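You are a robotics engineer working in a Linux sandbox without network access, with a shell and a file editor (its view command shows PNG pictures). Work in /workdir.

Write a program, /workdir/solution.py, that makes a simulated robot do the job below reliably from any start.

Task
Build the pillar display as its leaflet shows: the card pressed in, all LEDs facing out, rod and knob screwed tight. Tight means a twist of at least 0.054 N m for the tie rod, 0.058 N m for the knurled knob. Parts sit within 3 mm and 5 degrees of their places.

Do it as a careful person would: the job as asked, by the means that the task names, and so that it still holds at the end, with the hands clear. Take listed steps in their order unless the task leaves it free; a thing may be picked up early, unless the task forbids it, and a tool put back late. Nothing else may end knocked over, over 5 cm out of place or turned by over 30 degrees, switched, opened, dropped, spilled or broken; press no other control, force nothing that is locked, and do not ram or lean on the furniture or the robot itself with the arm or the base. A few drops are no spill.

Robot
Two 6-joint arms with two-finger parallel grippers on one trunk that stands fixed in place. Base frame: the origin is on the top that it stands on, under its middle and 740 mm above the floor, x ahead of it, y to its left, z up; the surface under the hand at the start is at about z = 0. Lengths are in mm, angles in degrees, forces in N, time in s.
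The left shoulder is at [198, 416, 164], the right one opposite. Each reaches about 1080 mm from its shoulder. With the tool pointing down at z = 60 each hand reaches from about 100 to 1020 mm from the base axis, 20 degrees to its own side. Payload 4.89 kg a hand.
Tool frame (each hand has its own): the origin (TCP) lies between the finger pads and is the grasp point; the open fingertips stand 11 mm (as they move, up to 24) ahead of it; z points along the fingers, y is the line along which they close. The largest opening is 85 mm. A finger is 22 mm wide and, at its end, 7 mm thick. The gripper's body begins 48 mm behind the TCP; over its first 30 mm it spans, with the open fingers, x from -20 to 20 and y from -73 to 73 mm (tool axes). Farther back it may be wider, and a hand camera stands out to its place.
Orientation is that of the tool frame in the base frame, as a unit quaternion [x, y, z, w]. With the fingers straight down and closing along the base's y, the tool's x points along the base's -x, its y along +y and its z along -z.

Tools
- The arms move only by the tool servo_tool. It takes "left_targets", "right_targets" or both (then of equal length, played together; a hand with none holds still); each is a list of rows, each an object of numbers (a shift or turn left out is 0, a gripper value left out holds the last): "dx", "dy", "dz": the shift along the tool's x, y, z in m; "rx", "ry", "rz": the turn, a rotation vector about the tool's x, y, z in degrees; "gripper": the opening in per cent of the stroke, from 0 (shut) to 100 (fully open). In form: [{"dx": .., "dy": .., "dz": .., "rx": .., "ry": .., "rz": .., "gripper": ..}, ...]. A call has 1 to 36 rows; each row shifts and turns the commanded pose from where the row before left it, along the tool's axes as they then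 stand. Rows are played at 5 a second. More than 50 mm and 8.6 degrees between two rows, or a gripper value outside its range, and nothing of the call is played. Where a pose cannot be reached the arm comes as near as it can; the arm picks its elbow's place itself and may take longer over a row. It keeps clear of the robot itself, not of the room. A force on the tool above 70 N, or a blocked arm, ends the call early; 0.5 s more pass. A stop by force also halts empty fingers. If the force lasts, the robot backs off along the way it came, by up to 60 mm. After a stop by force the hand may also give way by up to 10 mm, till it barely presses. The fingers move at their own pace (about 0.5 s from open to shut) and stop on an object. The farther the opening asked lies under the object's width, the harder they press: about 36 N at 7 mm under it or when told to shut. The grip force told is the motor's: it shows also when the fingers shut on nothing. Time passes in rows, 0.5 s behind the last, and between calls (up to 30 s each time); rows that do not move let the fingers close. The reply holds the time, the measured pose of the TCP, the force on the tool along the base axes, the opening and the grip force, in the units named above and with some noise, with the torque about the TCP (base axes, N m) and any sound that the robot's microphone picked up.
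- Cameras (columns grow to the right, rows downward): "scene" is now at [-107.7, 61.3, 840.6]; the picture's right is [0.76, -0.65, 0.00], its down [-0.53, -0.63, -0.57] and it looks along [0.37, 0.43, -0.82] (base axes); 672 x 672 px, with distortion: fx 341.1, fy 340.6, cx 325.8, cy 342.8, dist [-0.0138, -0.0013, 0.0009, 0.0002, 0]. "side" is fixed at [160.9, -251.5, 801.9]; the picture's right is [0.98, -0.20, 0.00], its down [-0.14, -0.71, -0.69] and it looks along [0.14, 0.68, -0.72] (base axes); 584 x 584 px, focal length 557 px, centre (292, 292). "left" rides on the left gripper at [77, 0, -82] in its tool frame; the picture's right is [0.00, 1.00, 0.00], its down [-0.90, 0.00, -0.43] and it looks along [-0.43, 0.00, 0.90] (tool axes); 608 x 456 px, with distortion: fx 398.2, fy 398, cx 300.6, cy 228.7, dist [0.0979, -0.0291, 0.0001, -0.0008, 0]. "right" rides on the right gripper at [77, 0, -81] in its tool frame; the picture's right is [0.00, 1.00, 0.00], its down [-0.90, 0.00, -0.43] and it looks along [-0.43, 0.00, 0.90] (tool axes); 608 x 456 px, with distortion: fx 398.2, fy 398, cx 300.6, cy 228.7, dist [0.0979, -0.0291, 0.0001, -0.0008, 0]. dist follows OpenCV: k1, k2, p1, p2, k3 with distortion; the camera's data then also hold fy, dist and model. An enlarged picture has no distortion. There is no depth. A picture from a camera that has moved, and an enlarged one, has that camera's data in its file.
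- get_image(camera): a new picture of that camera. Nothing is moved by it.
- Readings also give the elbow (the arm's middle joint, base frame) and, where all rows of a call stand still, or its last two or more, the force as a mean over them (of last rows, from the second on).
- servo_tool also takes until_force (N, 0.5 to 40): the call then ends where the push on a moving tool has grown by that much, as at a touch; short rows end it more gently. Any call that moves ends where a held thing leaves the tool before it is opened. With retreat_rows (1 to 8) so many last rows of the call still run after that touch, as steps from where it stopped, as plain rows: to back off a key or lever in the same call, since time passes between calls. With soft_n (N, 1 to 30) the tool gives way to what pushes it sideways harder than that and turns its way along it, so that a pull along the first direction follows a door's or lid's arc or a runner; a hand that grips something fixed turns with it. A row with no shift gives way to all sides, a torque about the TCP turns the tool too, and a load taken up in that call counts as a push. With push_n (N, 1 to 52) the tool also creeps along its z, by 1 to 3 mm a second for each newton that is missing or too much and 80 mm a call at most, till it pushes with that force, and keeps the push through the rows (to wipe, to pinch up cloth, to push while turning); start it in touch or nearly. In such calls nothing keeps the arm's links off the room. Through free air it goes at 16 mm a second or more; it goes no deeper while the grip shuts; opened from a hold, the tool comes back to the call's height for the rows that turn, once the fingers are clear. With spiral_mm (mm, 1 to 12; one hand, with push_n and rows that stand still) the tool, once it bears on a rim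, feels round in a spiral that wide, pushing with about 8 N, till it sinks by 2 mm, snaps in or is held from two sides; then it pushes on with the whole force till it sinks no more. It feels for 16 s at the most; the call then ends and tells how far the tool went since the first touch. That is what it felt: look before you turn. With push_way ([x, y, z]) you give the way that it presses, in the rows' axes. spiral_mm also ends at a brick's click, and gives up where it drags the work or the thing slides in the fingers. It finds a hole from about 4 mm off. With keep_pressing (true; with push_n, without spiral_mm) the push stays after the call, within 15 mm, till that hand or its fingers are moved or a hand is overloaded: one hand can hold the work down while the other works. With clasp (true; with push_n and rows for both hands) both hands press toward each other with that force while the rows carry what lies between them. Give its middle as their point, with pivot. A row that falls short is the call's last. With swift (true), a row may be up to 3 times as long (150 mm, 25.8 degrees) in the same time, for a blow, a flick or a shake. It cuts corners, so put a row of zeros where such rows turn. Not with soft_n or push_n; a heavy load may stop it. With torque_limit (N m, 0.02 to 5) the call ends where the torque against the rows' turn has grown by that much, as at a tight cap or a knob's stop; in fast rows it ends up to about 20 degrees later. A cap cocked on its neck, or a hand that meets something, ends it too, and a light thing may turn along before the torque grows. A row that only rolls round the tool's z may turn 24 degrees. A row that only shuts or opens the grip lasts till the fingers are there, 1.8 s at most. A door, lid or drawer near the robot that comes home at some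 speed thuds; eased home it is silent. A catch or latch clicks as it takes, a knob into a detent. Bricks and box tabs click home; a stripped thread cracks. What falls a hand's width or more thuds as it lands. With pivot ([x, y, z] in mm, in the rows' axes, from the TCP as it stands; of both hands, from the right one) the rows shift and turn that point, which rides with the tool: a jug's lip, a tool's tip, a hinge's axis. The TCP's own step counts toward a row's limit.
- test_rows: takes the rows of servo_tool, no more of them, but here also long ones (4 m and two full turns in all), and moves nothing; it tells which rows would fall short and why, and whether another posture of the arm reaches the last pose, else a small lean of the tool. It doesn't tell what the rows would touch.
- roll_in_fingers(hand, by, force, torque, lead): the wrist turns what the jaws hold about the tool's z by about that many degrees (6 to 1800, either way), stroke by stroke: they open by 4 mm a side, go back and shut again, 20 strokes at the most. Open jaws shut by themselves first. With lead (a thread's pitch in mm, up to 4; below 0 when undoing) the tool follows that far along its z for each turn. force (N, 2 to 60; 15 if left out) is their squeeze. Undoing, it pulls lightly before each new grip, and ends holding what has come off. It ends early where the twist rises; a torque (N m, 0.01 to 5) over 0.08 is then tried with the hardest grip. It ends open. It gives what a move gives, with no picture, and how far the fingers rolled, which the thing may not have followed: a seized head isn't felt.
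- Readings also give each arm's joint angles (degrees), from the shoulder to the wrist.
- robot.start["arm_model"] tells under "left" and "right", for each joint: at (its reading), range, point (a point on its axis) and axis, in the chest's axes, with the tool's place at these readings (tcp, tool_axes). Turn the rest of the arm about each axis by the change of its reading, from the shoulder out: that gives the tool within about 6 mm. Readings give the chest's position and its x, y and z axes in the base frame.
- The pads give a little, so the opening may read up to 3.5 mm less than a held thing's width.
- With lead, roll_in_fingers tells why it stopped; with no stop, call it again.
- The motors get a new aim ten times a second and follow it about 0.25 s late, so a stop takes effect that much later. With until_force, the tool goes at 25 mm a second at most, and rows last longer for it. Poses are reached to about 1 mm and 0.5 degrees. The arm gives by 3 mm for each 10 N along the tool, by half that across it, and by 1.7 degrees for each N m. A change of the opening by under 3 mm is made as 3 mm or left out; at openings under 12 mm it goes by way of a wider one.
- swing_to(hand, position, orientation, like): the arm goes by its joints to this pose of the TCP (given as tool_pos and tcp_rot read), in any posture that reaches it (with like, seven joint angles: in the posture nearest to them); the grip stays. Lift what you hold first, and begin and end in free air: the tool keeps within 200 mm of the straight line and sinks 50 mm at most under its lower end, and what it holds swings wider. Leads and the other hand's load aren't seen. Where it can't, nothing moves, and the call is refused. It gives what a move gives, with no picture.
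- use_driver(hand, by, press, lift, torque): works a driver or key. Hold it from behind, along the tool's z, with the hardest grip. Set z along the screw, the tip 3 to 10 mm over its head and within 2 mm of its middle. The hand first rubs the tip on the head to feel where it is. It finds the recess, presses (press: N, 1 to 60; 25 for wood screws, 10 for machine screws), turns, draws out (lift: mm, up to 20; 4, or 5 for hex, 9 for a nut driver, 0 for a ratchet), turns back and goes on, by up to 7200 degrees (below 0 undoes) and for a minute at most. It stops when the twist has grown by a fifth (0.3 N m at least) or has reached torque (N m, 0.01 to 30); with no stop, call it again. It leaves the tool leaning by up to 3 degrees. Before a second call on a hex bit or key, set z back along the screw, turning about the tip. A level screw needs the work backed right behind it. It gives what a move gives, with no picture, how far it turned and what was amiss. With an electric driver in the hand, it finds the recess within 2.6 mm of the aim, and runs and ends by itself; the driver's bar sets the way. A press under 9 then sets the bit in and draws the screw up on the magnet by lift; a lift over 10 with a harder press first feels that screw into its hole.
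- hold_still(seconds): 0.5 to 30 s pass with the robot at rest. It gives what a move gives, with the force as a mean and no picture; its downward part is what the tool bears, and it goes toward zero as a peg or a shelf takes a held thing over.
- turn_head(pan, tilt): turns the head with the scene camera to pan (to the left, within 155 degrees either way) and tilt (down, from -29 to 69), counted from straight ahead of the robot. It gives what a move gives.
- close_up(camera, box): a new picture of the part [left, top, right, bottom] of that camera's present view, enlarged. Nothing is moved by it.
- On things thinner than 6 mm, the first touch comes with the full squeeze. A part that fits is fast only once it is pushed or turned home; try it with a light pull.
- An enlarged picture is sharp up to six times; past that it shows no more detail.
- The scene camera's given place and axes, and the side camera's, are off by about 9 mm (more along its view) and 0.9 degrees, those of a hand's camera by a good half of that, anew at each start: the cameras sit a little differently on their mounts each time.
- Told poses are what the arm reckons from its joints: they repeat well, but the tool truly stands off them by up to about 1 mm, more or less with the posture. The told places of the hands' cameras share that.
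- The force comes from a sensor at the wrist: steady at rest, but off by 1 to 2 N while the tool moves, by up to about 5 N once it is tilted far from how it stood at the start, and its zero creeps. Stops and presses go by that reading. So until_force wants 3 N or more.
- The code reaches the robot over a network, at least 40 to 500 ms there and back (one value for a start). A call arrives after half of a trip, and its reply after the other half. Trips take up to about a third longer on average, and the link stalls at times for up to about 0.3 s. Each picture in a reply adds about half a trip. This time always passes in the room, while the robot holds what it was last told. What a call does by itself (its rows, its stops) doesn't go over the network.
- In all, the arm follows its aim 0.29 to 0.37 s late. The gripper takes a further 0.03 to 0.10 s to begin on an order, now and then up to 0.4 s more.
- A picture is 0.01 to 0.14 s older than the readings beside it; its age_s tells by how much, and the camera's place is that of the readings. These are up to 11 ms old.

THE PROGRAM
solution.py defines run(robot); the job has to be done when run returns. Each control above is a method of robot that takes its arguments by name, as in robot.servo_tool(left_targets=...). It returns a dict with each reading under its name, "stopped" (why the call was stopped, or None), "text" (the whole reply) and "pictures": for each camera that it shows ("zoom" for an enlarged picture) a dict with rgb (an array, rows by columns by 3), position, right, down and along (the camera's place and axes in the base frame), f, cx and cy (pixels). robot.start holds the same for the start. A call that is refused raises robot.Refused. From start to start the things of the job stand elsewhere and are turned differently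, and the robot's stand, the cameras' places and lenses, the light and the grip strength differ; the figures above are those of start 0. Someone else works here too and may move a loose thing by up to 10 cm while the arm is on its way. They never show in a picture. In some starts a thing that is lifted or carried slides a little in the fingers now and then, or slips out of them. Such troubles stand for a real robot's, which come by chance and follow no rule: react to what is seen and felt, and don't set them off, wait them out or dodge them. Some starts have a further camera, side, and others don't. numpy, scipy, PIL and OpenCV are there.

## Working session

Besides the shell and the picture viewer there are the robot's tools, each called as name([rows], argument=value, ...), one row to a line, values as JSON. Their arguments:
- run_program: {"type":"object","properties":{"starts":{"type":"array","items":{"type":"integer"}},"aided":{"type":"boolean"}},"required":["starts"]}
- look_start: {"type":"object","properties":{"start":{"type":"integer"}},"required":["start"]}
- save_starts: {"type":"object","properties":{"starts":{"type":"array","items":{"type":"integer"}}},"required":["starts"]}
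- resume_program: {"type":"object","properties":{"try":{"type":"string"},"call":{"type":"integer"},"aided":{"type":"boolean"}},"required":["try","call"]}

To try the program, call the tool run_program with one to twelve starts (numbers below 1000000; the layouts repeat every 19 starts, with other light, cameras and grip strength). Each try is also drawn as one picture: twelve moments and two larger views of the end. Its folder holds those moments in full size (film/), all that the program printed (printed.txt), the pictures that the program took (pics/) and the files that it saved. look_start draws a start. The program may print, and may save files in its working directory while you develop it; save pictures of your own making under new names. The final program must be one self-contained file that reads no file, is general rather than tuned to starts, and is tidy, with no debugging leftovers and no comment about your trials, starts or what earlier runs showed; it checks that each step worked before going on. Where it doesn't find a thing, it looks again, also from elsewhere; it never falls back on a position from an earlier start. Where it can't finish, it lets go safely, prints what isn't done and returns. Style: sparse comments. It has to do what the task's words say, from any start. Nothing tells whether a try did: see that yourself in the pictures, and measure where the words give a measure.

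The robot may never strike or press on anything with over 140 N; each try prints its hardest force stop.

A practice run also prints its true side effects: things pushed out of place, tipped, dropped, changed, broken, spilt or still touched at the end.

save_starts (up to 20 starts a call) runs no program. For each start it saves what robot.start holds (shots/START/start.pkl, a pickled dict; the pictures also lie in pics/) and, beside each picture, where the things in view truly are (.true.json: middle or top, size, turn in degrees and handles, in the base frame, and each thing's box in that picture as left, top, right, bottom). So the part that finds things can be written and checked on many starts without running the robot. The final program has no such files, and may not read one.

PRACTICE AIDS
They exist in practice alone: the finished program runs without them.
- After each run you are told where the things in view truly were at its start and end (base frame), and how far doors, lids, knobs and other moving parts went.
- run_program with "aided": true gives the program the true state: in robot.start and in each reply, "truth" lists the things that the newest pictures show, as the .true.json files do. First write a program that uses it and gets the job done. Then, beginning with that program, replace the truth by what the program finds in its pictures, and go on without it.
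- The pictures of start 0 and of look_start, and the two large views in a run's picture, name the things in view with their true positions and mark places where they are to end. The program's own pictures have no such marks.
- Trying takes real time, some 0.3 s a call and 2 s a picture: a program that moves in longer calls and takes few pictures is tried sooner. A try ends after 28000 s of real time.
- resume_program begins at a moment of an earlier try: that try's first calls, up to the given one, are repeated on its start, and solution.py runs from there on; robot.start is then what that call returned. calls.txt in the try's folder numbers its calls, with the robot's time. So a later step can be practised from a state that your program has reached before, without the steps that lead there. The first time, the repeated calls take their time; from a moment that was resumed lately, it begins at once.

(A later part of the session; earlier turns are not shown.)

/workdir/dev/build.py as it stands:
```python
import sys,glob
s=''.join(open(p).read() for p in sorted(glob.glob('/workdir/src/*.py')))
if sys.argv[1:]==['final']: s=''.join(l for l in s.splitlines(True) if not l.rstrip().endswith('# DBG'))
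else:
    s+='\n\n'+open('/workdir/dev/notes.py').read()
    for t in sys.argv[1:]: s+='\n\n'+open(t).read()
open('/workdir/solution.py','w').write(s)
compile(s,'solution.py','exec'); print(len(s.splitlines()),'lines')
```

```bash
cd /workdir && wc -l src/*.py && python3 dev/build.py && cat src/a_shapes.py src/b_arm.py
```

```text
   232 src/a_shapes.py
   216 src/b_arm.py
   274 src/c_plan.py
   196 src/d_view.py
   182 src/e_find.py
   247 src/ee_stray.py
   224 src/f_rig.py
   340 src/g_sight.py
   438 src/h_job.py
  2349 total
2403 lines
"""Builds the pillar display: card, tie rod, four posts, four LED modules, cap and knob.

Lengths are in mm and angles in degrees; poses are 4 x 4 matrices.
"""
import itertools
import math
from contextlib import suppress

import cv2
import numpy as np
from scipy.optimize import least_squares
from scipy.spatial.transform import Rotation

UP = np.array([0.0, 0.0, 1.0])


class Trouble(Exception):
    """A step did not work."""


# ---------------------------------------------------------------- poses

def shift(x=0.0, y=0.0, z=0.0):
    T = np.eye(4)
    T[:3, 3] = x, y, z
    return T


def turn(x=0.0, y=0.0, z=0.0):
    T = np.eye(4)
    T[:3, :3] = Rotation.from_rotvec([x, y, z], degrees=True).as_matrix()
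    return T


def flat(x, y, yaw, z=0.0):
    return shift(x, y, z) @ turn(z=yaw)


def twist(v):
    return shift(*v[:3]) @ turn(*v[3:6])


def untwist(T):
    return np.r_[T[:3, 3], Rotation.from_matrix(T[:3, :3]).as_rotvec(degrees=True)]


def apply(T, points):
    return np.asarray(points, float) @ T[:3, :3].T + T[:3, 3]


def yaw_of(T):
    return math.degrees(math.atan2(T[1, 0], T[0, 0]))


def norm(v):
    return np.linalg.norm(v, axis=-1)


def unit(v):
    return v / np.maximum(norm(v), 1e-9)[..., None]


def lattice(xs, ys, zs):
    return np.array(list(itertools.product(xs, ys, zs)), float)


def raised(T, height):
    return shift(z=height) @ T


def gap(A, B):
    """Distance and angle between two poses."""
    v = untwist(inv(A) @ B)
    return norm(v[:3]), norm(v[3:])


def blend(A, B, f):
    v = untwist(inv(A) @ B)
    return A @ twist(f * v)


inv = np.linalg.inv
DOWN = turn(y=180)


# ---------------------------------------------------------------- the kit

def box(hx, hy, z0, z1, x=0.0, y=0.0):
    return np.array([[x - hx, y - hy, z0], [x + hx, y + hy, z1]], float)


def outline(hx, hy, z, x=0.0, y=0.0):
    c = [(x + i * hx, y + j * hy, z) for i, j in ((-1, -1), (1, -1), (1, 1), (-1, 1))]
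    return [(c[k], c[(k + 1) % 4]) for k in range(4)]


def uprights(hx, hy, z0, z1, x=0.0, y=0.0):
    return [((x + i * hx, y + j * hy, z0), (x + i * hx, y + j * hy, z1)) for i in (-1, 1) for j in (-1, 1)]


def circle(r, z, x=0.0, y=0.0, n=16):
    c = [(x + r * math.cos(a), y + r * math.sin(a), z) for a in np.linspace(0, 2 * math.pi, n + 1)]
    return list(zip(c, c[1:]))


def cross(z, outer, groove, core):
    """The section of a corner post."""
    quarter = [(core, groove), (outer, groove), (outer, outer), (groove, outer), (groove, core)]
    c = [tuple(p) for a in range(0, 360, 90) for p in apply(flat(0, 0, a, z), np.c_[quarter, np.zeros(5)])]
    return list(zip(c, c[1:] + c[:1]))


def slab(hx, hy, z0, z1, y=0.0):
    return outline(hx, hy, z0, y=y) + uprights(hx, hy, z0, z1, y=y) + outline(hx, hy, z1, y=y)


class Shape:
    """Boxes, round pieces (radius, foot, top) and the edges that show in pictures."""

    def __init__(self, boxes=(), rounds=(), edges=()):
        self.boxes = np.array(list(boxes) + [box(r, r, a, b) for r, a, b in rounds])
        self.screens = np.array(list(boxes) + [box(0.7 * r, 0.7 * r, a, b) for r, a, b in rounds])
        self.rounds = rounds
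        self.edges = np.array(edges, float).reshape(-1, 2, 3)
        self.bounds = np.array([self.boxes[:, 0].min(0), self.boxes[:, 1].max(0)])
        self.height = self.bounds[1, 2]


CORNERS = ((1, 1), (-1, 1), (-1, -1), (1, -1))
POST_HOLES = ((0, -32), (0, 32), (-55, -32), (-55, 32))
RACK_SLOTS = (-81, -27, 27, 81)

SHAPES = {
    'base': Shape(
        [box(65, 65, 0, 34), box(20.1, 4.5, 34, 42, y=17)],
        edges=outline(65, 65, 34) + outline(20.1, 4.5, 42, y=17)
        + [e for i, j in CORNERS for e in outline(8.95, 8.95, 34, 37.5 * i, 37.5 * j)]),
    'holder': Shape([box(80, 55, 0, 28)], edges=outline(80, 55, 28) + outline(80, 55, 0)),
    'rack': Shape([box(50, 105, 0, 28)], edges=outline(50, 105, 28) + outline(50, 105, 0)),
    'card': Shape(
        [box(20, 1, 7, 59), box(16, 1, 0, 7), box(13, 3.5, 34, 52)],
        edges=slab(20, 1, 7, 59) + outline(16, 1, 0) + slab(13, 3.5, 34, 52)),
    'rod': Shape(rounds=[(5.95, 7.1, 123), (3, 125.2, 155.5), (2.1, 155.5, 157.1), (3, 0, 6)]),
    'post': Shape(
        [box(7.5, 7.5, 0, 141)],
        edges=uprights(7.5, 7.5, 2, 139) + cross(141, 6.65, 3, 3.55) + cross(1.4, 7.5, 2.1, 3.55)),
    'module': Shape(
        [box(29.4, 2.5, 0, 120, y=-4), box(33, 1.5, 1.3, 118.7), box(24.5, 2.5, 2, 118, y=4)],
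        edges=slab(29.4, 2.5, 0, 120, y=-4) + slab(33, 1.5, 1.3, 118.7)[:8] + outline(32.4, 0.8, 120)[1::2]
        + slab(24.5, 2.5, 2, 118, y=4)),
    'cap': Shape(
        [box(49.5, 49.5, 0, 12), box(17, 17, 12, 26)],
        edges=slab(49.5, 49.5, 0, 12) + outline(17, 17, 26) + circle(3.4, 26, n=8)),
    'knob': Shape(rounds=[(13.6, 0, 17)]),
}

SEATS = {
    'card': [shift(0, 17, 35.5)],
    'rod': [shift(z=26.5)],
    'post': [shift(37.5 * i, 37.5 * j, 14) for i, j in CORNERS],
    'module': [turn(z=a) @ shift(0, -37.5, 34) for a in (0, 90, 180, 270)],
    'cap': [shift(z=148.5)],
    'knob': [shift(z=174.5)],
}
# How far above its seat a part meets the mouth that takes it.
STROKE = {'card': 6.5, 'rod': 7.5, 'post': 20, 'module': 121, 'cap': 35, 'knob': 9}
# Turns about its own axis that leave a part the same.
TURNS = {'card': (0,), 'post': range(0, 360, 90), 'module': (0,), 'cap': range(0, 360, 90),
         'rod': range(0, 360, 45), 'knob': range(0, 360, 45)}
ORDER = ('card', 'rod') + ('post',) * 4 + ('module',) * 4 + ('cap', 'knob')


class Thing:
    """A thing that lies on the table (no parent) or rides on another thing or in a hand."""

    def __init__(self, kind, local, parent=None):
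        self.kind, self.local, self.parent = kind, local, parent
        self.shape = SHAPES[kind]
        self.home = None if parent is None else (parent, local)
        self.views, self.sunk = [], 0  # for a part that went astray: the pictures that show it, and how deep it may stick

    @property
    def T(self):
        return self.local if self.parent is None else self.parent.T @ self.local

    def attach(self, parent, T):
        self.parent = parent
        self.local = T if parent is None else inv(parent.T) @ T

    @property
    def astray(self):
        return self.parent is None and bool(self.views)

    @property
    def upright(self):
        return self.T[2, 2] > 0.85

    def corners(self):
        return apply(self.T, lattice(*self.shape.bounds.T))

    def drawn(self, G, distance):
        """The tool's pose in a grasp G, drawn back the way that the part comes out."""
        return shift(*distance * (self.T[:3, 2] if self.upright else UP)) @ self.T @ G


def end_for_end(part):
    return shift(z=part.shape.height) @ turn(y=180)


def stock(holder, rack):
    """The parts as they come, standing in the two holders."""
    parts = [Thing('card', shift(55, 32, 4), holder), Thing('rod', shift(54, -33, 4), holder)]
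    parts += [Thing('post', shift(x, y, 4), holder) for x, y in POST_HOLES]
    return parts + [Thing('module', shift(0, y, 4), rack) for y in RACK_SLOTS]


def box_distances(points, T, boxes):
    """Signed distance from each point to the nearest of the boxes at pose T."""
    p = (points - T[:3, 3]) @ T[:3, :3]
    best = np.inf
    for low, high in boxes:
        d = np.abs(p - (low + high) / 2) - (high - low) / 2
        best = np.minimum(best, norm(np.maximum(d, 0)) + np.minimum(d.max(-1), 0))
    return best


def fill(low, high, largest):
    """Balls (x, y, z, radius) that fill a box."""
    low, high = np.minimum(low, high), np.maximum(low, high)
    r = min((high - low).min() / 2, largest)
    axes = [np.linspace(a + r, b - r, math.ceil((b - a - 2 * r) / (1.5 * r) - 1e-6) + 1) for a, b in zip(low, high)]
    return np.array([(*p, r) for p in itertools.product(*axes)])


# ---------------------------------------------------------------- the arms

PAD = 12.0  # a grasp's point lies this far ahead of the TCP
SAG = 24.0  # how far a part may slide in the fingers and still be held
HOVER = SAG + 8
OVERHEAD = 190.0  # above everything on the table
MAST = np.array([(0, 0, 35, 62), (45, 0, 100, 45), (-55, 0, 100, 45)]
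                + [(13 - 0.2 * z, 0, z, 40) for z in range(140, 800, 50)] + [(-140, 0, 860, 100)], float)


def fingertip(opening):
    """How far the fingers' ends are ahead of the TCP."""
    return math.sqrt(57 ** 2 - (opening / 2 - 5) ** 2) - 32.5


def finger_boxes(opening):
    half, tip = opening / 2, fingertip(opening)
    one = [((-11, half, tip - 7), (11, half + 7, tip)), ((-11, half, tip - 38), (11, half + 14, tip - 6)),
           ((-14, half + 2, tip - 58), (14, half + 32, tip - 40)), ((-18, 20, -84), (18, 65 + opening / 8, -56)),
           ((-18, half / 2 + 8, -58), (18, half / 2 + 48, tip - 58))]
    one = np.array(one, float)
    return np.sort(np.concatenate([one, one * (1, -1, 1)]), axis=1)


def hand_balls(opening, known={}):
    """The gripper and its camera as balls in the tool frame, margins included."""
    key = round(opening)
    if key not in known:
        balls = [fill(low, high, 5 if high[2] > -30 else 10) for low, high in finger_boxes(key)]
        balls = np.concatenate(balls) + (0, 0, 0, 1)
        body = [(0, 0, -74, 28), (0, 22, -74, 27), (0, -22, -74, 27), (0, 0, -115, 44), (0, 0, -155, 46),
                (83, 0, -96, 26), (55, 0, -112, 22), (-44, 0, -102, 31)]
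        known[key] = np.concatenate([balls, body])
    return known[key]


def part_balls(shape, T):
    """A part held at pose T in the tool frame as balls, with the room that it takes if it slides down."""
    low, high = shape.bounds
    balls = fill(np.minimum(low, -6) * (1, 1, 0) - SAG * UP, np.maximum(high, 6), 9)
    return np.c_[apply(T, balls[:, :3]), balls[:, 3]]


class Arm:
    """A UR5e in its elbow-up posture.

    A config is (heading, reach and height of the wrist, pitch, lean, roll), angles in radians.
    """
    UPPER, FORE, SHOULDER, ASIDE, WRIST, TOOL = 425.0, 392.0, 164.0, 134.0, 100.0, 242.0
    HOUSING = (70.0, 115.0, 160.0)

    def __init__(self, name, foot):
        self.name, self.foot = name, np.array([foot[0], foot[1], 0.0])
        self.side = -1.0 if name == 'left' else 1.0
        self.column = np.array([(*foot[:2], z, r) for z, r in ((15, 80), (80, 66), (160, 66), (195, 62))])
        self.T, self.aim = np.eye(4), np.eye(4)
        self.opening, self.shut = 85.0, False
        self.held, self.gripped, self.slid = None, 0.0, 0.0
        self.eye, self.calibrated = np.eye(4), False

    def axes(self, heading, pitch):
        zero = np.zeros_like(heading)
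        ahead = np.stack([np.cos(heading), np.sin(heading), zero], -1)
        left = np.stack([-np.sin(heading), np.cos(heading), zero], -1)
        c, s = np.cos(pitch)[..., None], np.sin(pitch)[..., None]
        return ahead, left, c * ahead - s * UP, -s * ahead - c * UP

    def config(self, T):
        x, z = T[..., :3, 0], T[..., :3, 2]
        w = T[..., :3, 3] - self.TOOL * z - self.foot
        reach = np.sqrt(np.maximum(w[..., 0] ** 2 + w[..., 1] ** 2 - self.ASIDE ** 2, 0))
        heading = np.arctan2(w[..., 1], w[..., 0]) - self.side * np.arctan2(self.ASIDE, reach)
        heading = (heading + math.pi) % (2 * math.pi) - math.pi
        ahead, left, _, _ = self.axes(heading, heading)
        pitch = np.arctan2(-(z * ahead).sum(-1), -z[..., 2])
        link = self.axes(heading, pitch)[2]
        lean = np.arcsin(np.clip((z * left).sum(-1), -1, 1))
        roll = np.arctan2((x * np.cross(z, link)).sum(-1), -(x * link).sum(-1))
        return np.stack([heading, reach, w[..., 2], pitch, lean, roll], -1)

    def pose(self, c):
        heading, reach, height, pitch, lean, roll = np.moveaxis(c, -1, 0)
        ahead, left, link, down = self.axes(heading, pitch)
        z = np.cos(lean)[..., None] * down + np.sin(lean)[..., None] * left
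        x = np.sin(roll)[..., None] * np.cross(z, link) - np.cos(roll)[..., None] * link
        T = np.zeros(heading.shape + (4, 4))
        T[..., :3, 0], T[..., :3, 1], T[..., :3, 2], T[..., 3, 3] = x, np.cross(z, x), z, 1
        T[..., :3, 3] = (self.foot + reach[..., None] * ahead + self.side * self.ASIDE * left
                         + height[..., None] * UP + self.TOOL * z)
        return T

    def links(self, T):
        """For poses T: the room left to the joints' limits, and the links as balls."""
        heading, reach, height, pitch, lean, roll = np.moveaxis(self.config(T), -1, 0)
        ahead, left, link, _ = self.axes(heading, pitch)
        inward = self.side * left
        a, h = reach - self.WRIST * np.cos(pitch), height + self.WRIST * np.sin(pitch) - self.SHOULDER
        span = np.maximum(np.hypot(a, h), 40)
        lift = np.arctan2(a, h) - np.arccos(
            np.clip((span ** 2 + self.UPPER ** 2 - self.FORE ** 2) / (2 * span * self.UPPER), -1, 1))
        room = np.minimum.reduce([
            span - 162, 800 - span, reach - 50, 3 * (166 - np.degrees(np.abs(heading))),
            3 * (168 - np.degrees(np.abs(roll))), 3 * (np.degrees(lift) + 88), 3 * (66 - np.degrees(np.abs(lean)))])
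        shoulder = self.foot + self.SHOULDER * UP
        elbow = shoulder + self.UPPER * (np.sin(lift)[:, None] * ahead + np.cos(lift)[:, None] * UP)
        wrist = shoulder + a[:, None] * ahead + h[:, None] * UP
        hand, z = T[:, :3, 3] - self.TOOL * T[:, :3, 2], T[:, :3, 2]
        balls = [(shoulder + s * inward, 64) for s in self.HOUSING]
        balls += [(shoulder + f * (elbow - shoulder) + 138 * inward, 60) for f in np.linspace(0.1, 0.9, 7)]
        balls += [(elbow + s * inward, 72) for s in (7, 80, 150)]
        balls += [(elbow + f * (wrist - elbow) + 7 * inward, 54) for f in np.linspace(0.15, 0.9, 6)]
        balls += [(wrist + s * inward, 54) for s in (-15, 60, 130)]
        balls += [(wrist + self.ASIDE * inward - 25 * link, 54), (hand - 50 * link, 54),
                  (hand - 20 * z, 54), (hand + 45 * z, 50)]
        return room, np.stack([np.c_[p, np.full(len(p), r)] for p, r in balls], 1)

    def carried(self, T, balls):
        """Balls given in the tool frame, at poses T."""
        points = np.einsum('nij,kj->nki', T[:, :3, :3], balls[:, :3]) + T[:, None, :3, 3]
        return np.concatenate([points, np.broadcast_to(balls[:, 3:], points.shape[:2] + (1,))], -1)

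    def body(self, T, opening):
        """The hand as a few large balls, with the margin that the robot keeps to itself."""
        hand = [(0, 0, -80, 44), (0, 0, -120, 54), (83, 0, -96, 35), (-44, 0, -102, 41)]
        for s in (-1, 1):
            hand += [(0, s * (opening / 2 + 7), 8, 29), (0, s * (opening / 2 + 18), -28, 32),
                     (0, s * (50 + opening / 8), -62, 34)]
        return self.carried(T, np.array(hand))


def ball_gaps(a, b):
    """The least gap between balls a (poses, balls, 4) and balls b, for each pose."""
    d = norm(a[:, :, None, :3] - b[..., None, :, :3]) - a[:, :, None, 3] - b[..., None, :, 3]
    return d.min((1, 2))


def walls(ends):
    far, left, right = ends
    return [(np.eye(4), np.array([b], float)) for b in (
        [(far - 10, -3000, 0), (3000, 3000, 3000)], [(-3000, left + 20, 0), (3000, 3000, 3000)],
        [(-3000, -3000, 0), (3000, right - 20, 3000)])]


class World:
    """What stands where, and how much room an arm has among it."""

    def __init__(self, arms):
        self.arms, self.things, self.fixed, self.margin = arms, [], [], 0.0
        self.shunned = {arm: [] for arm in arms}  # poses that an arm has failed to get to

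    def other(self, arm):
        return self.arms[arm is self.arms[0]]

    def fence(self, leaflet, ends):
        """Takes in the walls, the leaflet and whatever stands beyond the kit on either side."""
        ys = [t.T[1, 3] for t in self.things] + [leaflet[1, 3]]
        spans = [(-228, 228), (-3000, min(ys) - leaflet[1, 3] - 260), (max(ys) - leaflet[1, 3] + 260, 3000)]
        self.fixed = [(leaflet @ turn(y=35), np.array([[(0, a, -10), (60, b, 40)], [(-14, a, 40), (60, b, 345)]]))
                      for a, b in spans]
        self.fixed += [(leaflet, np.array([[(120, a, 0), (200, b, 170)]], float)) for a, b in spans[:1]]
        self.fixed += [(np.eye(4), np.array([b], float)) for b in (
            [(150, -3000, 0), (3000, min(ys) - 200, 75)], [(150, max(ys) + 200, 0), (3000, 3000, 75)])]
        self.fixed += walls(ends)

    def on(self, parent, kind=None):
        return [t for t in self.things if t.parent is parent and kind in (None, t.kind)]

    def solids(self, ignore=()):
        loose = [t for t in self.things if not isinstance(t.parent, Arm) and t not in ignore]
        return [(t.T, t.shape.boxes) for t in loose] + self.fixed

    def ball_room(self, balls, ignore=(), cap=40.0):
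        room = np.minimum((balls[..., 2] - balls[..., 3]).min(-1) + 1, cap)
        for T, boxes in self.solids(ignore):
            corners = apply(T, lattice(*zip(boxes[:, 0].min(0), boxes[:, 1].max(0))))
            reach = balls[..., 3:] + cap
            near = ((balls[..., :3] > corners.min(0) - reach) & (balls[..., :3] < corners.max(0) + reach)).all(-1)
            if near.any():
                picked = balls[near]
                np.minimum.at(room, np.nonzero(near)[0], box_distances(picked[:, :3], T, boxes) - picked[:, 3])
        return room

    def room(self, arm, poses, opening, ignore=(), load=None):
        """The least free distance at each pose; below zero it is out of reach or touches something."""
        T = np.array(poses).reshape(-1, 4, 4)
        room, links = arm.links(T)
        whole = np.concatenate([links, arm.body(T, opening)], 1)
        columns = np.concatenate([a.column for a in self.arms])
        shoulder = 0.6 * links[:, 1:2] + 0.4 * links[:, 2:3] + (0, 0, 0, 10)
        upper = np.concatenate([links[:, :10] - (0, 0, 0, 6), shoulder], 1)
        room = np.minimum.reduce([room, ball_gaps(whole[:, 22:], upper),
                                  ball_gaps(whole[:, 13:], columns), ball_gaps(whole[:, 3:], MAST)]) - self.margin
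        live = room > -5
        if live.any():
            hand = hand_balls(opening) if load is None else np.concatenate([hand_balls(opening), load])
            hand = arm.carried(T[live], hand)
            room[live] = np.minimum.reduce([room[live], self.ball_room(links[live], ignore),
                                            self.ball_room(hand, ignore, 20.0)])
            if load is not None:
                robot = np.concatenate([links[live, :10], np.tile(arm.column, (live.sum(), 1, 1))], 1)
                room[live] = np.minimum(room[live], ball_gaps(hand[:, -len(load):], robot))
        return room

    def swing(self, arm, ignore=()):
        """The headings that the arm can turn to before its shoulder sweeps into something."""
        now = arm.config(arm.T)[0]
        headings = now + np.radians(np.arange(-200, 201))
        inward = arm.side * arm.axes(headings, headings)[1]
        balls = [np.c_[arm.foot + arm.SHOULDER * UP + s * inward, np.full(len(inward), 64)] for s in arm.HOUSING]
        room = self.ball_room(np.stack(balls, 1), ignore) - self.margin / 2
        tight = room < min(room[200], 1) - 0.01
        above, below = np.nonzero(tight[200:])[0], np.nonzero(tight[200::-1])[0]
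        return (headings[201 - below[0]] if len(below) else -math.pi,
                headings[199 + above[0]] if len(above) else math.pi)
```

```bash
cd /workdir && cat src/c_plan.py
```

```text
# ---------------------------------------------------------------- choosing grasps

SPARE, LOOSE = 18.0, 8.0  # the opening over a part's width when taking it and when letting go
FIRST_TURN = range(0, 151, 15)  # the steps of the turn that starts a thread


class Grasp:
    """Where the tool is in a part's frame."""

    def __init__(self, yaw, tilt, height, width, aside=0.0, cost=0.0, y=0.0):
        self.G = shift(0, y, height) @ turn(z=yaw) @ shift(aside) @ DOWN @ turn(y=tilt) @ shift(z=-PAD)
        self.width = width
        self.cost = cost + (tilt / 15) ** 2 + abs(aside) / 10


def above(floor, tilt):
    """The grasp's height at which the lower corner of a tilted finger is at floor."""
    t = math.radians(abs(tilt))
    return floor + 12.5 * math.cos(t) + 11 * math.sin(t)


def grasps(kind, to_seat=True):
    halves, quarters, eighths = (0, 180), range(0, 360, 90), range(0, 360, 45)
    if kind == 'card':
        return [Grasp(a, t, h, 7, math.copysign(s, t), (h - 46) / 4 + s / 3) for a in halves
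                for t in (0, 8, -8, 16, -16, 22, -22, 32, -32) for h in (46, 52) for s in (0, 9)]
    if kind == 'rod':
        return [Grasp(a, 0, 108, 12) for a in eighths]
    if kind == 'post':
        return [Grasp(a, t, 121, 15) for a in quarters for t in (0, 15, -15, 28, -28, 42)]
    if kind == 'module':
        return [Grasp(a, t, 106, 13, math.copysign(s, t), 3 * (t > 0), 0.5) for a in halves
                for t in (-16, -22, 22, -32, 32, -42, 42) for s in (4, 10)]
    if kind == 'cap':
        return [Grasp(a, t, above(13.5, t), 34) for a in quarters for t in (0, 14, -14, 28, -28, 42, -42)]
    if kind == 'knob':
        return [Grasp(a, t, above(2, t), 28) for a in eighths for t in ((0,) if to_seat else (0, 20, -20, 38, -38))]
    return [Grasp(a, t, above(35.5, t), 9, y=17) for a in halves for t in (0, 15, -15, 30, -30, 42)]


def slanted_grasps(kind, across):
    """Grasps for a part that lies or leans, closing along its y or, if across, along its x.

    The fingers come slantwise over its top end and may have to stop short of what it lies on.
    """
    width, half, heights = {
        'card': ((7, 20, (48, 40)), (40, 3.5, (44, 36, 24))), 'rod': ((12, 6, (108, 90, 70, 45)),) * 2,
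        'post': ((15, 7.5, (121, 100, 80, 60, 35)),) * 2, 'module': ((13, 33, (104, 85)), (66, 6.5, (100, 80, 60, 40))),
        'cap': ((34, 17, (30,)),) * 2, 'knob': ((28, 14, (19, 9)),) * 2}[kind][across]
    found, tilts = [], (25, 35, 45, 55, 65, 78, 90, 115, 135, 155)
    for yaw, tilt, (rank, height) in itertools.product((0, 180), tilts, enumerate(heights)):
        cos, sin = np.abs(turn(z=tilt)[:2, 0])
        short = (fingertip(width) - PAD) * sin + 11 * cos - half + 0.6
        over = SHAPES[kind].height - height if tilt < 90 else height
        if over * cos > 55 and over * sin < 45:
            continue
        for aside, s in itertools.product({max(short, 0, half - 14), max(0, half - 14), max(short, half - 3)}, (1, -1)):
            found.append(Grasp(yaw + 90 * across, s * tilt, height, width, s * aside, 3 * rank + aside / 2))
    return found


def lying(part):
    """The poses in which a part lies flat on the table, with its middle over the origin."""
    low, high = part.shape.bounds
    return [shift(z=high[1]) @ turn(x=90) @ turn(z=a) @ shift(z=-high[2] / 2)
            for a in range(0, 360, 90 if high[0] == high[1] else 180)]


def table_seats(spots, rests):
    return [flat(*spot, a) @ rest for spot in spots for a in range(0, 360, 45) for rest in rests]


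def stroke_of(part, parent):
    """How far a part is lowered into its place on a parent, or on the table."""
    return 0 if parent is None else STROKE[part.kind] if parent.kind == 'base' else 24


class Option:
    """An arm and a grasp that take a part to a seat on a parent, or to a place on the table."""

    def __init__(self, cost, part, arm, grasp, parent, seat):
        self.cost, self.part, self.arm, self.grasp, self.parent, self.seat = cost, part, arm, grasp, parent, seat
        self.stroke = stroke_of(part, parent)

    @property
    def target(self):
        return self.seat if self.parent is None else self.parent.T @ self.seat


def rises(top):
    return sorted({0, 15, 30, 45, 60, top})


def cheapest(options):
    return min(filter(None, options), key=lambda o: o.cost, default=None)


class Planner:
    def __init__(self, world):
        self.world = world

    def rate(self, arm, strokes, opening, ignore=(), load=None):
        """The cost of each stroke (a list of poses); infinite where it cannot be made."""
        T = np.array(strokes)
        config, cost = arm.config(T), np.full(len(T), np.inf)
        low, high = self.world.swing(arm, ignore)
        live = (config[..., 0].min(1) >= low) & (config[..., 0].max(1) <= high)
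        if live.any():
            room = self.world.room(arm, T[live], opening, ignore, load).reshape(live.sum(), -1).min(1)
            reach, roll = config[live, 0, 1], config[live, 0, 5]
            cost[live] = np.where(room < 0, np.inf, np.maximum(8 - room, 0) ** 2 / 12 + (roll / 2.2) ** 2
                                  + np.maximum(np.abs(reach - 450) - 200, 0) / 60)
        for S in self.world.shunned[arm]:
            cost += 8 * (norm((T - S)[..., :3, :] * (200, 200, 200, 1)).max(-1) < 25).any(1)
        return cost

    def seating(self, part, arm, grasp, parent, seats, extra=0.0):
        """The best of the seats for a part in this grasp, or None."""
        frame, stroke = np.eye(4) if parent is None else parent.T, stroke_of(part, parent)
        G = inv(part.local) if part.parent is arm else grasp.G
        strokes = [[raised(frame @ S @ G, h) for h in rises(stroke + HOVER)] for S in seats]
        if part.shape.rounds and parent and parent.kind == 'base':
            strokes = [poses + [frame @ S @ turn(z=-a) @ G for a in FIRST_TURN] for poses, S in zip(strokes, seats)]
        costs = extra + self.rate(arm, strokes, grasp.width + LOOSE, [part])
        if parent is None and costs.min() < np.inf:
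            costs += self.rate(arm, [s[2:3] for s in strokes], grasp.width, [part], part_balls(part.shape, inv(G)))
        if costs.min() < np.inf:
            return Option(costs.min(), part, arm, grasp, parent, seats[costs.argmin()])

    def best(self, part, choices, parent, seats, extra=0.0):
        """The best way to take a part and bring it to one of the seats, or None."""
        best, top = None, stroke_of(part, part.parent) + part.sunk + HOVER
        for arm in self.world.arms:
            opening = min(choices[0].width + SPARE, 85)
            picks = self.rate(arm, [[part.drawn(g.G, h) for h in rises(top)] for g in choices], opening, [part])
            if part.astray:
                picks += self.rate(arm, [[part.drawn(g.G, 1)] for g in choices], choices[0].width, [part])
            if part.parent is None:
                higher = [[part.drawn(g.G, h) for h in (85, 110, 140)] for g in choices]
                picks += 8 * np.isinf(self.rate(arm, higher, opening, [part]))
            picks += [g.cost + 4 * (not arm.calibrated) for g in choices]
            for k in np.argsort(picks):
                if picks[k] + 0.5 >= (best.cost if best else np.inf):
                    break
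                best = cheapest([best, self.seating(part, arm, choices[k], parent, seats, picks[k] + extra)])
        return best

    def inset(self, T):
        """How near a place is to a shoulder; what stands there is in the way, so it goes first and comes last."""
        return max(0.0, 330 - min(norm(T[:2, 3] - arm.foot[:2]) for arm in self.world.arms))

    def open_seats(self, part, base):
        """The base, its free seats for a part, and what each costs."""
        taken = [t.local[:3, 3] for t in self.world.on(base, part.kind)]
        seats = [S @ turn(z=a) for S in SEATS[part.kind] if all(norm(S[:3, 3] - p) > 10 for p in taken)
                 for a in TURNS[part.kind]]
        extra = np.array([self.inset(base.T @ S) / 5 for S in seats])
        return base, seats, extra - extra.min()

    def to_base(self, part, base):
        return self.best(part, grasps(part.kind), *self.open_seats(part, base)) if part.upright else None

    def next_move(self, kind, base):
        """The best way to bring a part of this kind to the base, or None."""
        parts = [t for t in self.world.things if t.kind == kind and t.parent is not base]
        parts = [t for t in parts if t.astray] or parts
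        for part in sorted(parts, key=lambda t: (t.parent is not None, -self.inset(t.T), t.T[0, 3])):
            option = self.to_base(part, base)
            if option:
                return option

    def shift_to(self, part, parent, seats, extra=0.0):
        """The best way, by any grasp, to put a part in one of the seats, or None."""
        sets = [grasps(part.kind, False)] if part.upright else []
        sets += [slanted_grasps(part.kind, across) for across in (0, 1) if part.astray]
        return cheapest(self.best(part, choices, parent, seats, extra) for choices in sets)

    def relay(self, part, spots, onward, rests=(np.eye(4),)):
        """A way to set a part down at one of the spots, from where onward finds a way on."""
        kept = part.local
        for spot in spots:
            seats = table_seats([spot], rests)
            while seats and (option := self.shift_to(part, None, seats)):
                part.local = option.seat
                good, part.local = onward(), kept
                if good:
                    return option
                seats = [S for S in seats if S is not option.seat]

    def rescue(self, part, base, spots):
        """A way to bring a stray part, turned round if need be, to the base, to its holder or upright onto the table."""
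        kept, kind, (parent, seat) = part.local, part.kind, part.home
        ways = [kept] + [kept @ turn(z=180)] * (kind == 'card')
        ways += [kept @ end_for_end(part)] if kind in ('post', 'module') and kept[2, 2] < 0.5 else []
        for part.local in ways:
            option = (kind in ('card', 'post') and self.shift_to(part, *self.open_seats(part, base))
                      or parent and self.shift_to(part, parent, [seat @ turn(z=a) for a in TURNS[kind]])
                      or kind not in ('card', 'rod') and self.relay(part, spots, lambda: self.to_base(part, base)))
            if option:
                return option
        part.local = kept

    def drag(self, thing, offset):
        """A way to slide the base by its card slot, or the rack by a module, or None."""
        riders = self.world.on(thing)
        goal = shift(*offset) @ thing.T
        rim = np.array([e[0] + f * (e[1] - e[0]) for e in thing.shape.edges[:4] for f in np.arange(0, 1, 0.1)])
        rim = np.c_[rim[:, :2], np.full(len(rim), 9.0), np.full(len(rim), 1.0)]
        before, after = (self.world.ball_room(np.c_[apply(T, rim[:, :3]), rim[:, 3]][None], [thing] + riders)[0]
                         for T in (thing.T, goal))
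        if after < min(before, 6) or (thing.kind == 'base' and riders):
            return None
        handles = [thing] if thing.kind == 'base' else sorted(riders, key=lambda t: self.inset(t.T))
        for handle in handles:
            choices, options = grasps(handle.kind), []
            for arm in self.world.arms:
                here = [handle.T @ g.G for g in choices]
                costs = self.rate(arm, [[T, raised(T, 36)] for T in here], choices[0].width + SPARE, [handle])
                kept, thing.local = thing.local, goal
                costs += self.rate(arm, [[shift(*offset, h) @ T for h in (0, 36)] for T in here],
                                   choices[0].width + LOOSE, [handle])
                thing.local = kept
                options += [Option(c + g.cost + 4 * (not arm.calibrated), handle, arm, g, None, shift(*offset) @ handle.T)
                            for c, g in zip(costs, choices) if c < np.inf]
            if options:
                return cheapest(options)

    def rehearse(self, base, kinds):
        """How many parts of these kinds can be brought to the base in turn; a part on the table may be relayed."""
        things, arms = self.world.things, self.world.arms
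        kept, count = ([(t.parent, t.local) for t in things], [arm.T for arm in arms]), 0
        self.world.margin += 3
        for kind in kinds:
            if kind in ('cap', 'knob'):
                ghost = Thing(kind, base.T @ SEATS[kind][0])
                option = self.to_base(ghost, base)
                ghost = [t for t in things if t.kind == kind]
            else:
                option = self.next_move(kind, base)
                ghost = [option.part] if option else []
            if option is None:
                break
            for part in ghost:
                part.attach(base, option.target)
            option.arm.T, count = option.target @ option.grasp.G, count + 1
        self.world.margin -= 3
        for thing, (parent, local) in zip(things, kept[0]):
            thing.parent, thing.local = parent, local
        for arm, T in zip(arms, kept[1]):
            arm.T = T
        return count

    def make_room(self, base, rack, kinds):
        """The least offsets of the rack and the base with which the arms get at all seats and parts."""
        foot = min((arm.foot for arm in self.world.arms), key=lambda p: norm(base.T[:3, 3] - p))
        along = rack.T[:2, 1] * np.sign(rack.T[:2, 1] @ (rack.T[:3, 3] - foot)[:2])
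        bearing = math.degrees(math.atan2(*(base.T[:3, 3] - foot)[1::-1]))
        outward = [d * turn(z=bearing + a)[:2, 0] for d in (15, 30, 44) for a in (0, 35, -35, 65, -65)]
        still = [np.zeros(2)]
        pairs = itertools.product(still + [d * along for d in range(15, 106, 15) if self.drag(rack, d * along)],
                                  still + outward)
        kept, best = (rack.local, base.local), (-1, None)
        for pair in sorted(pairs, key=lambda p: norm(p[0]) + 2.5 * norm(p[1])):
            rack.local, base.local = shift(*pair[0]) @ kept[0], kept[1]
            if pair[1].any() and not self.drag(base, pair[1]):
                continue
            base.local = shift(*pair[1]) @ kept[1]
            best = max(best, (self.rehearse(base, kinds), pair), key=lambda b: b[0])
            if best[0] == len(kinds):
                break
        rack.local, base.local = kept
        return best[1]
```

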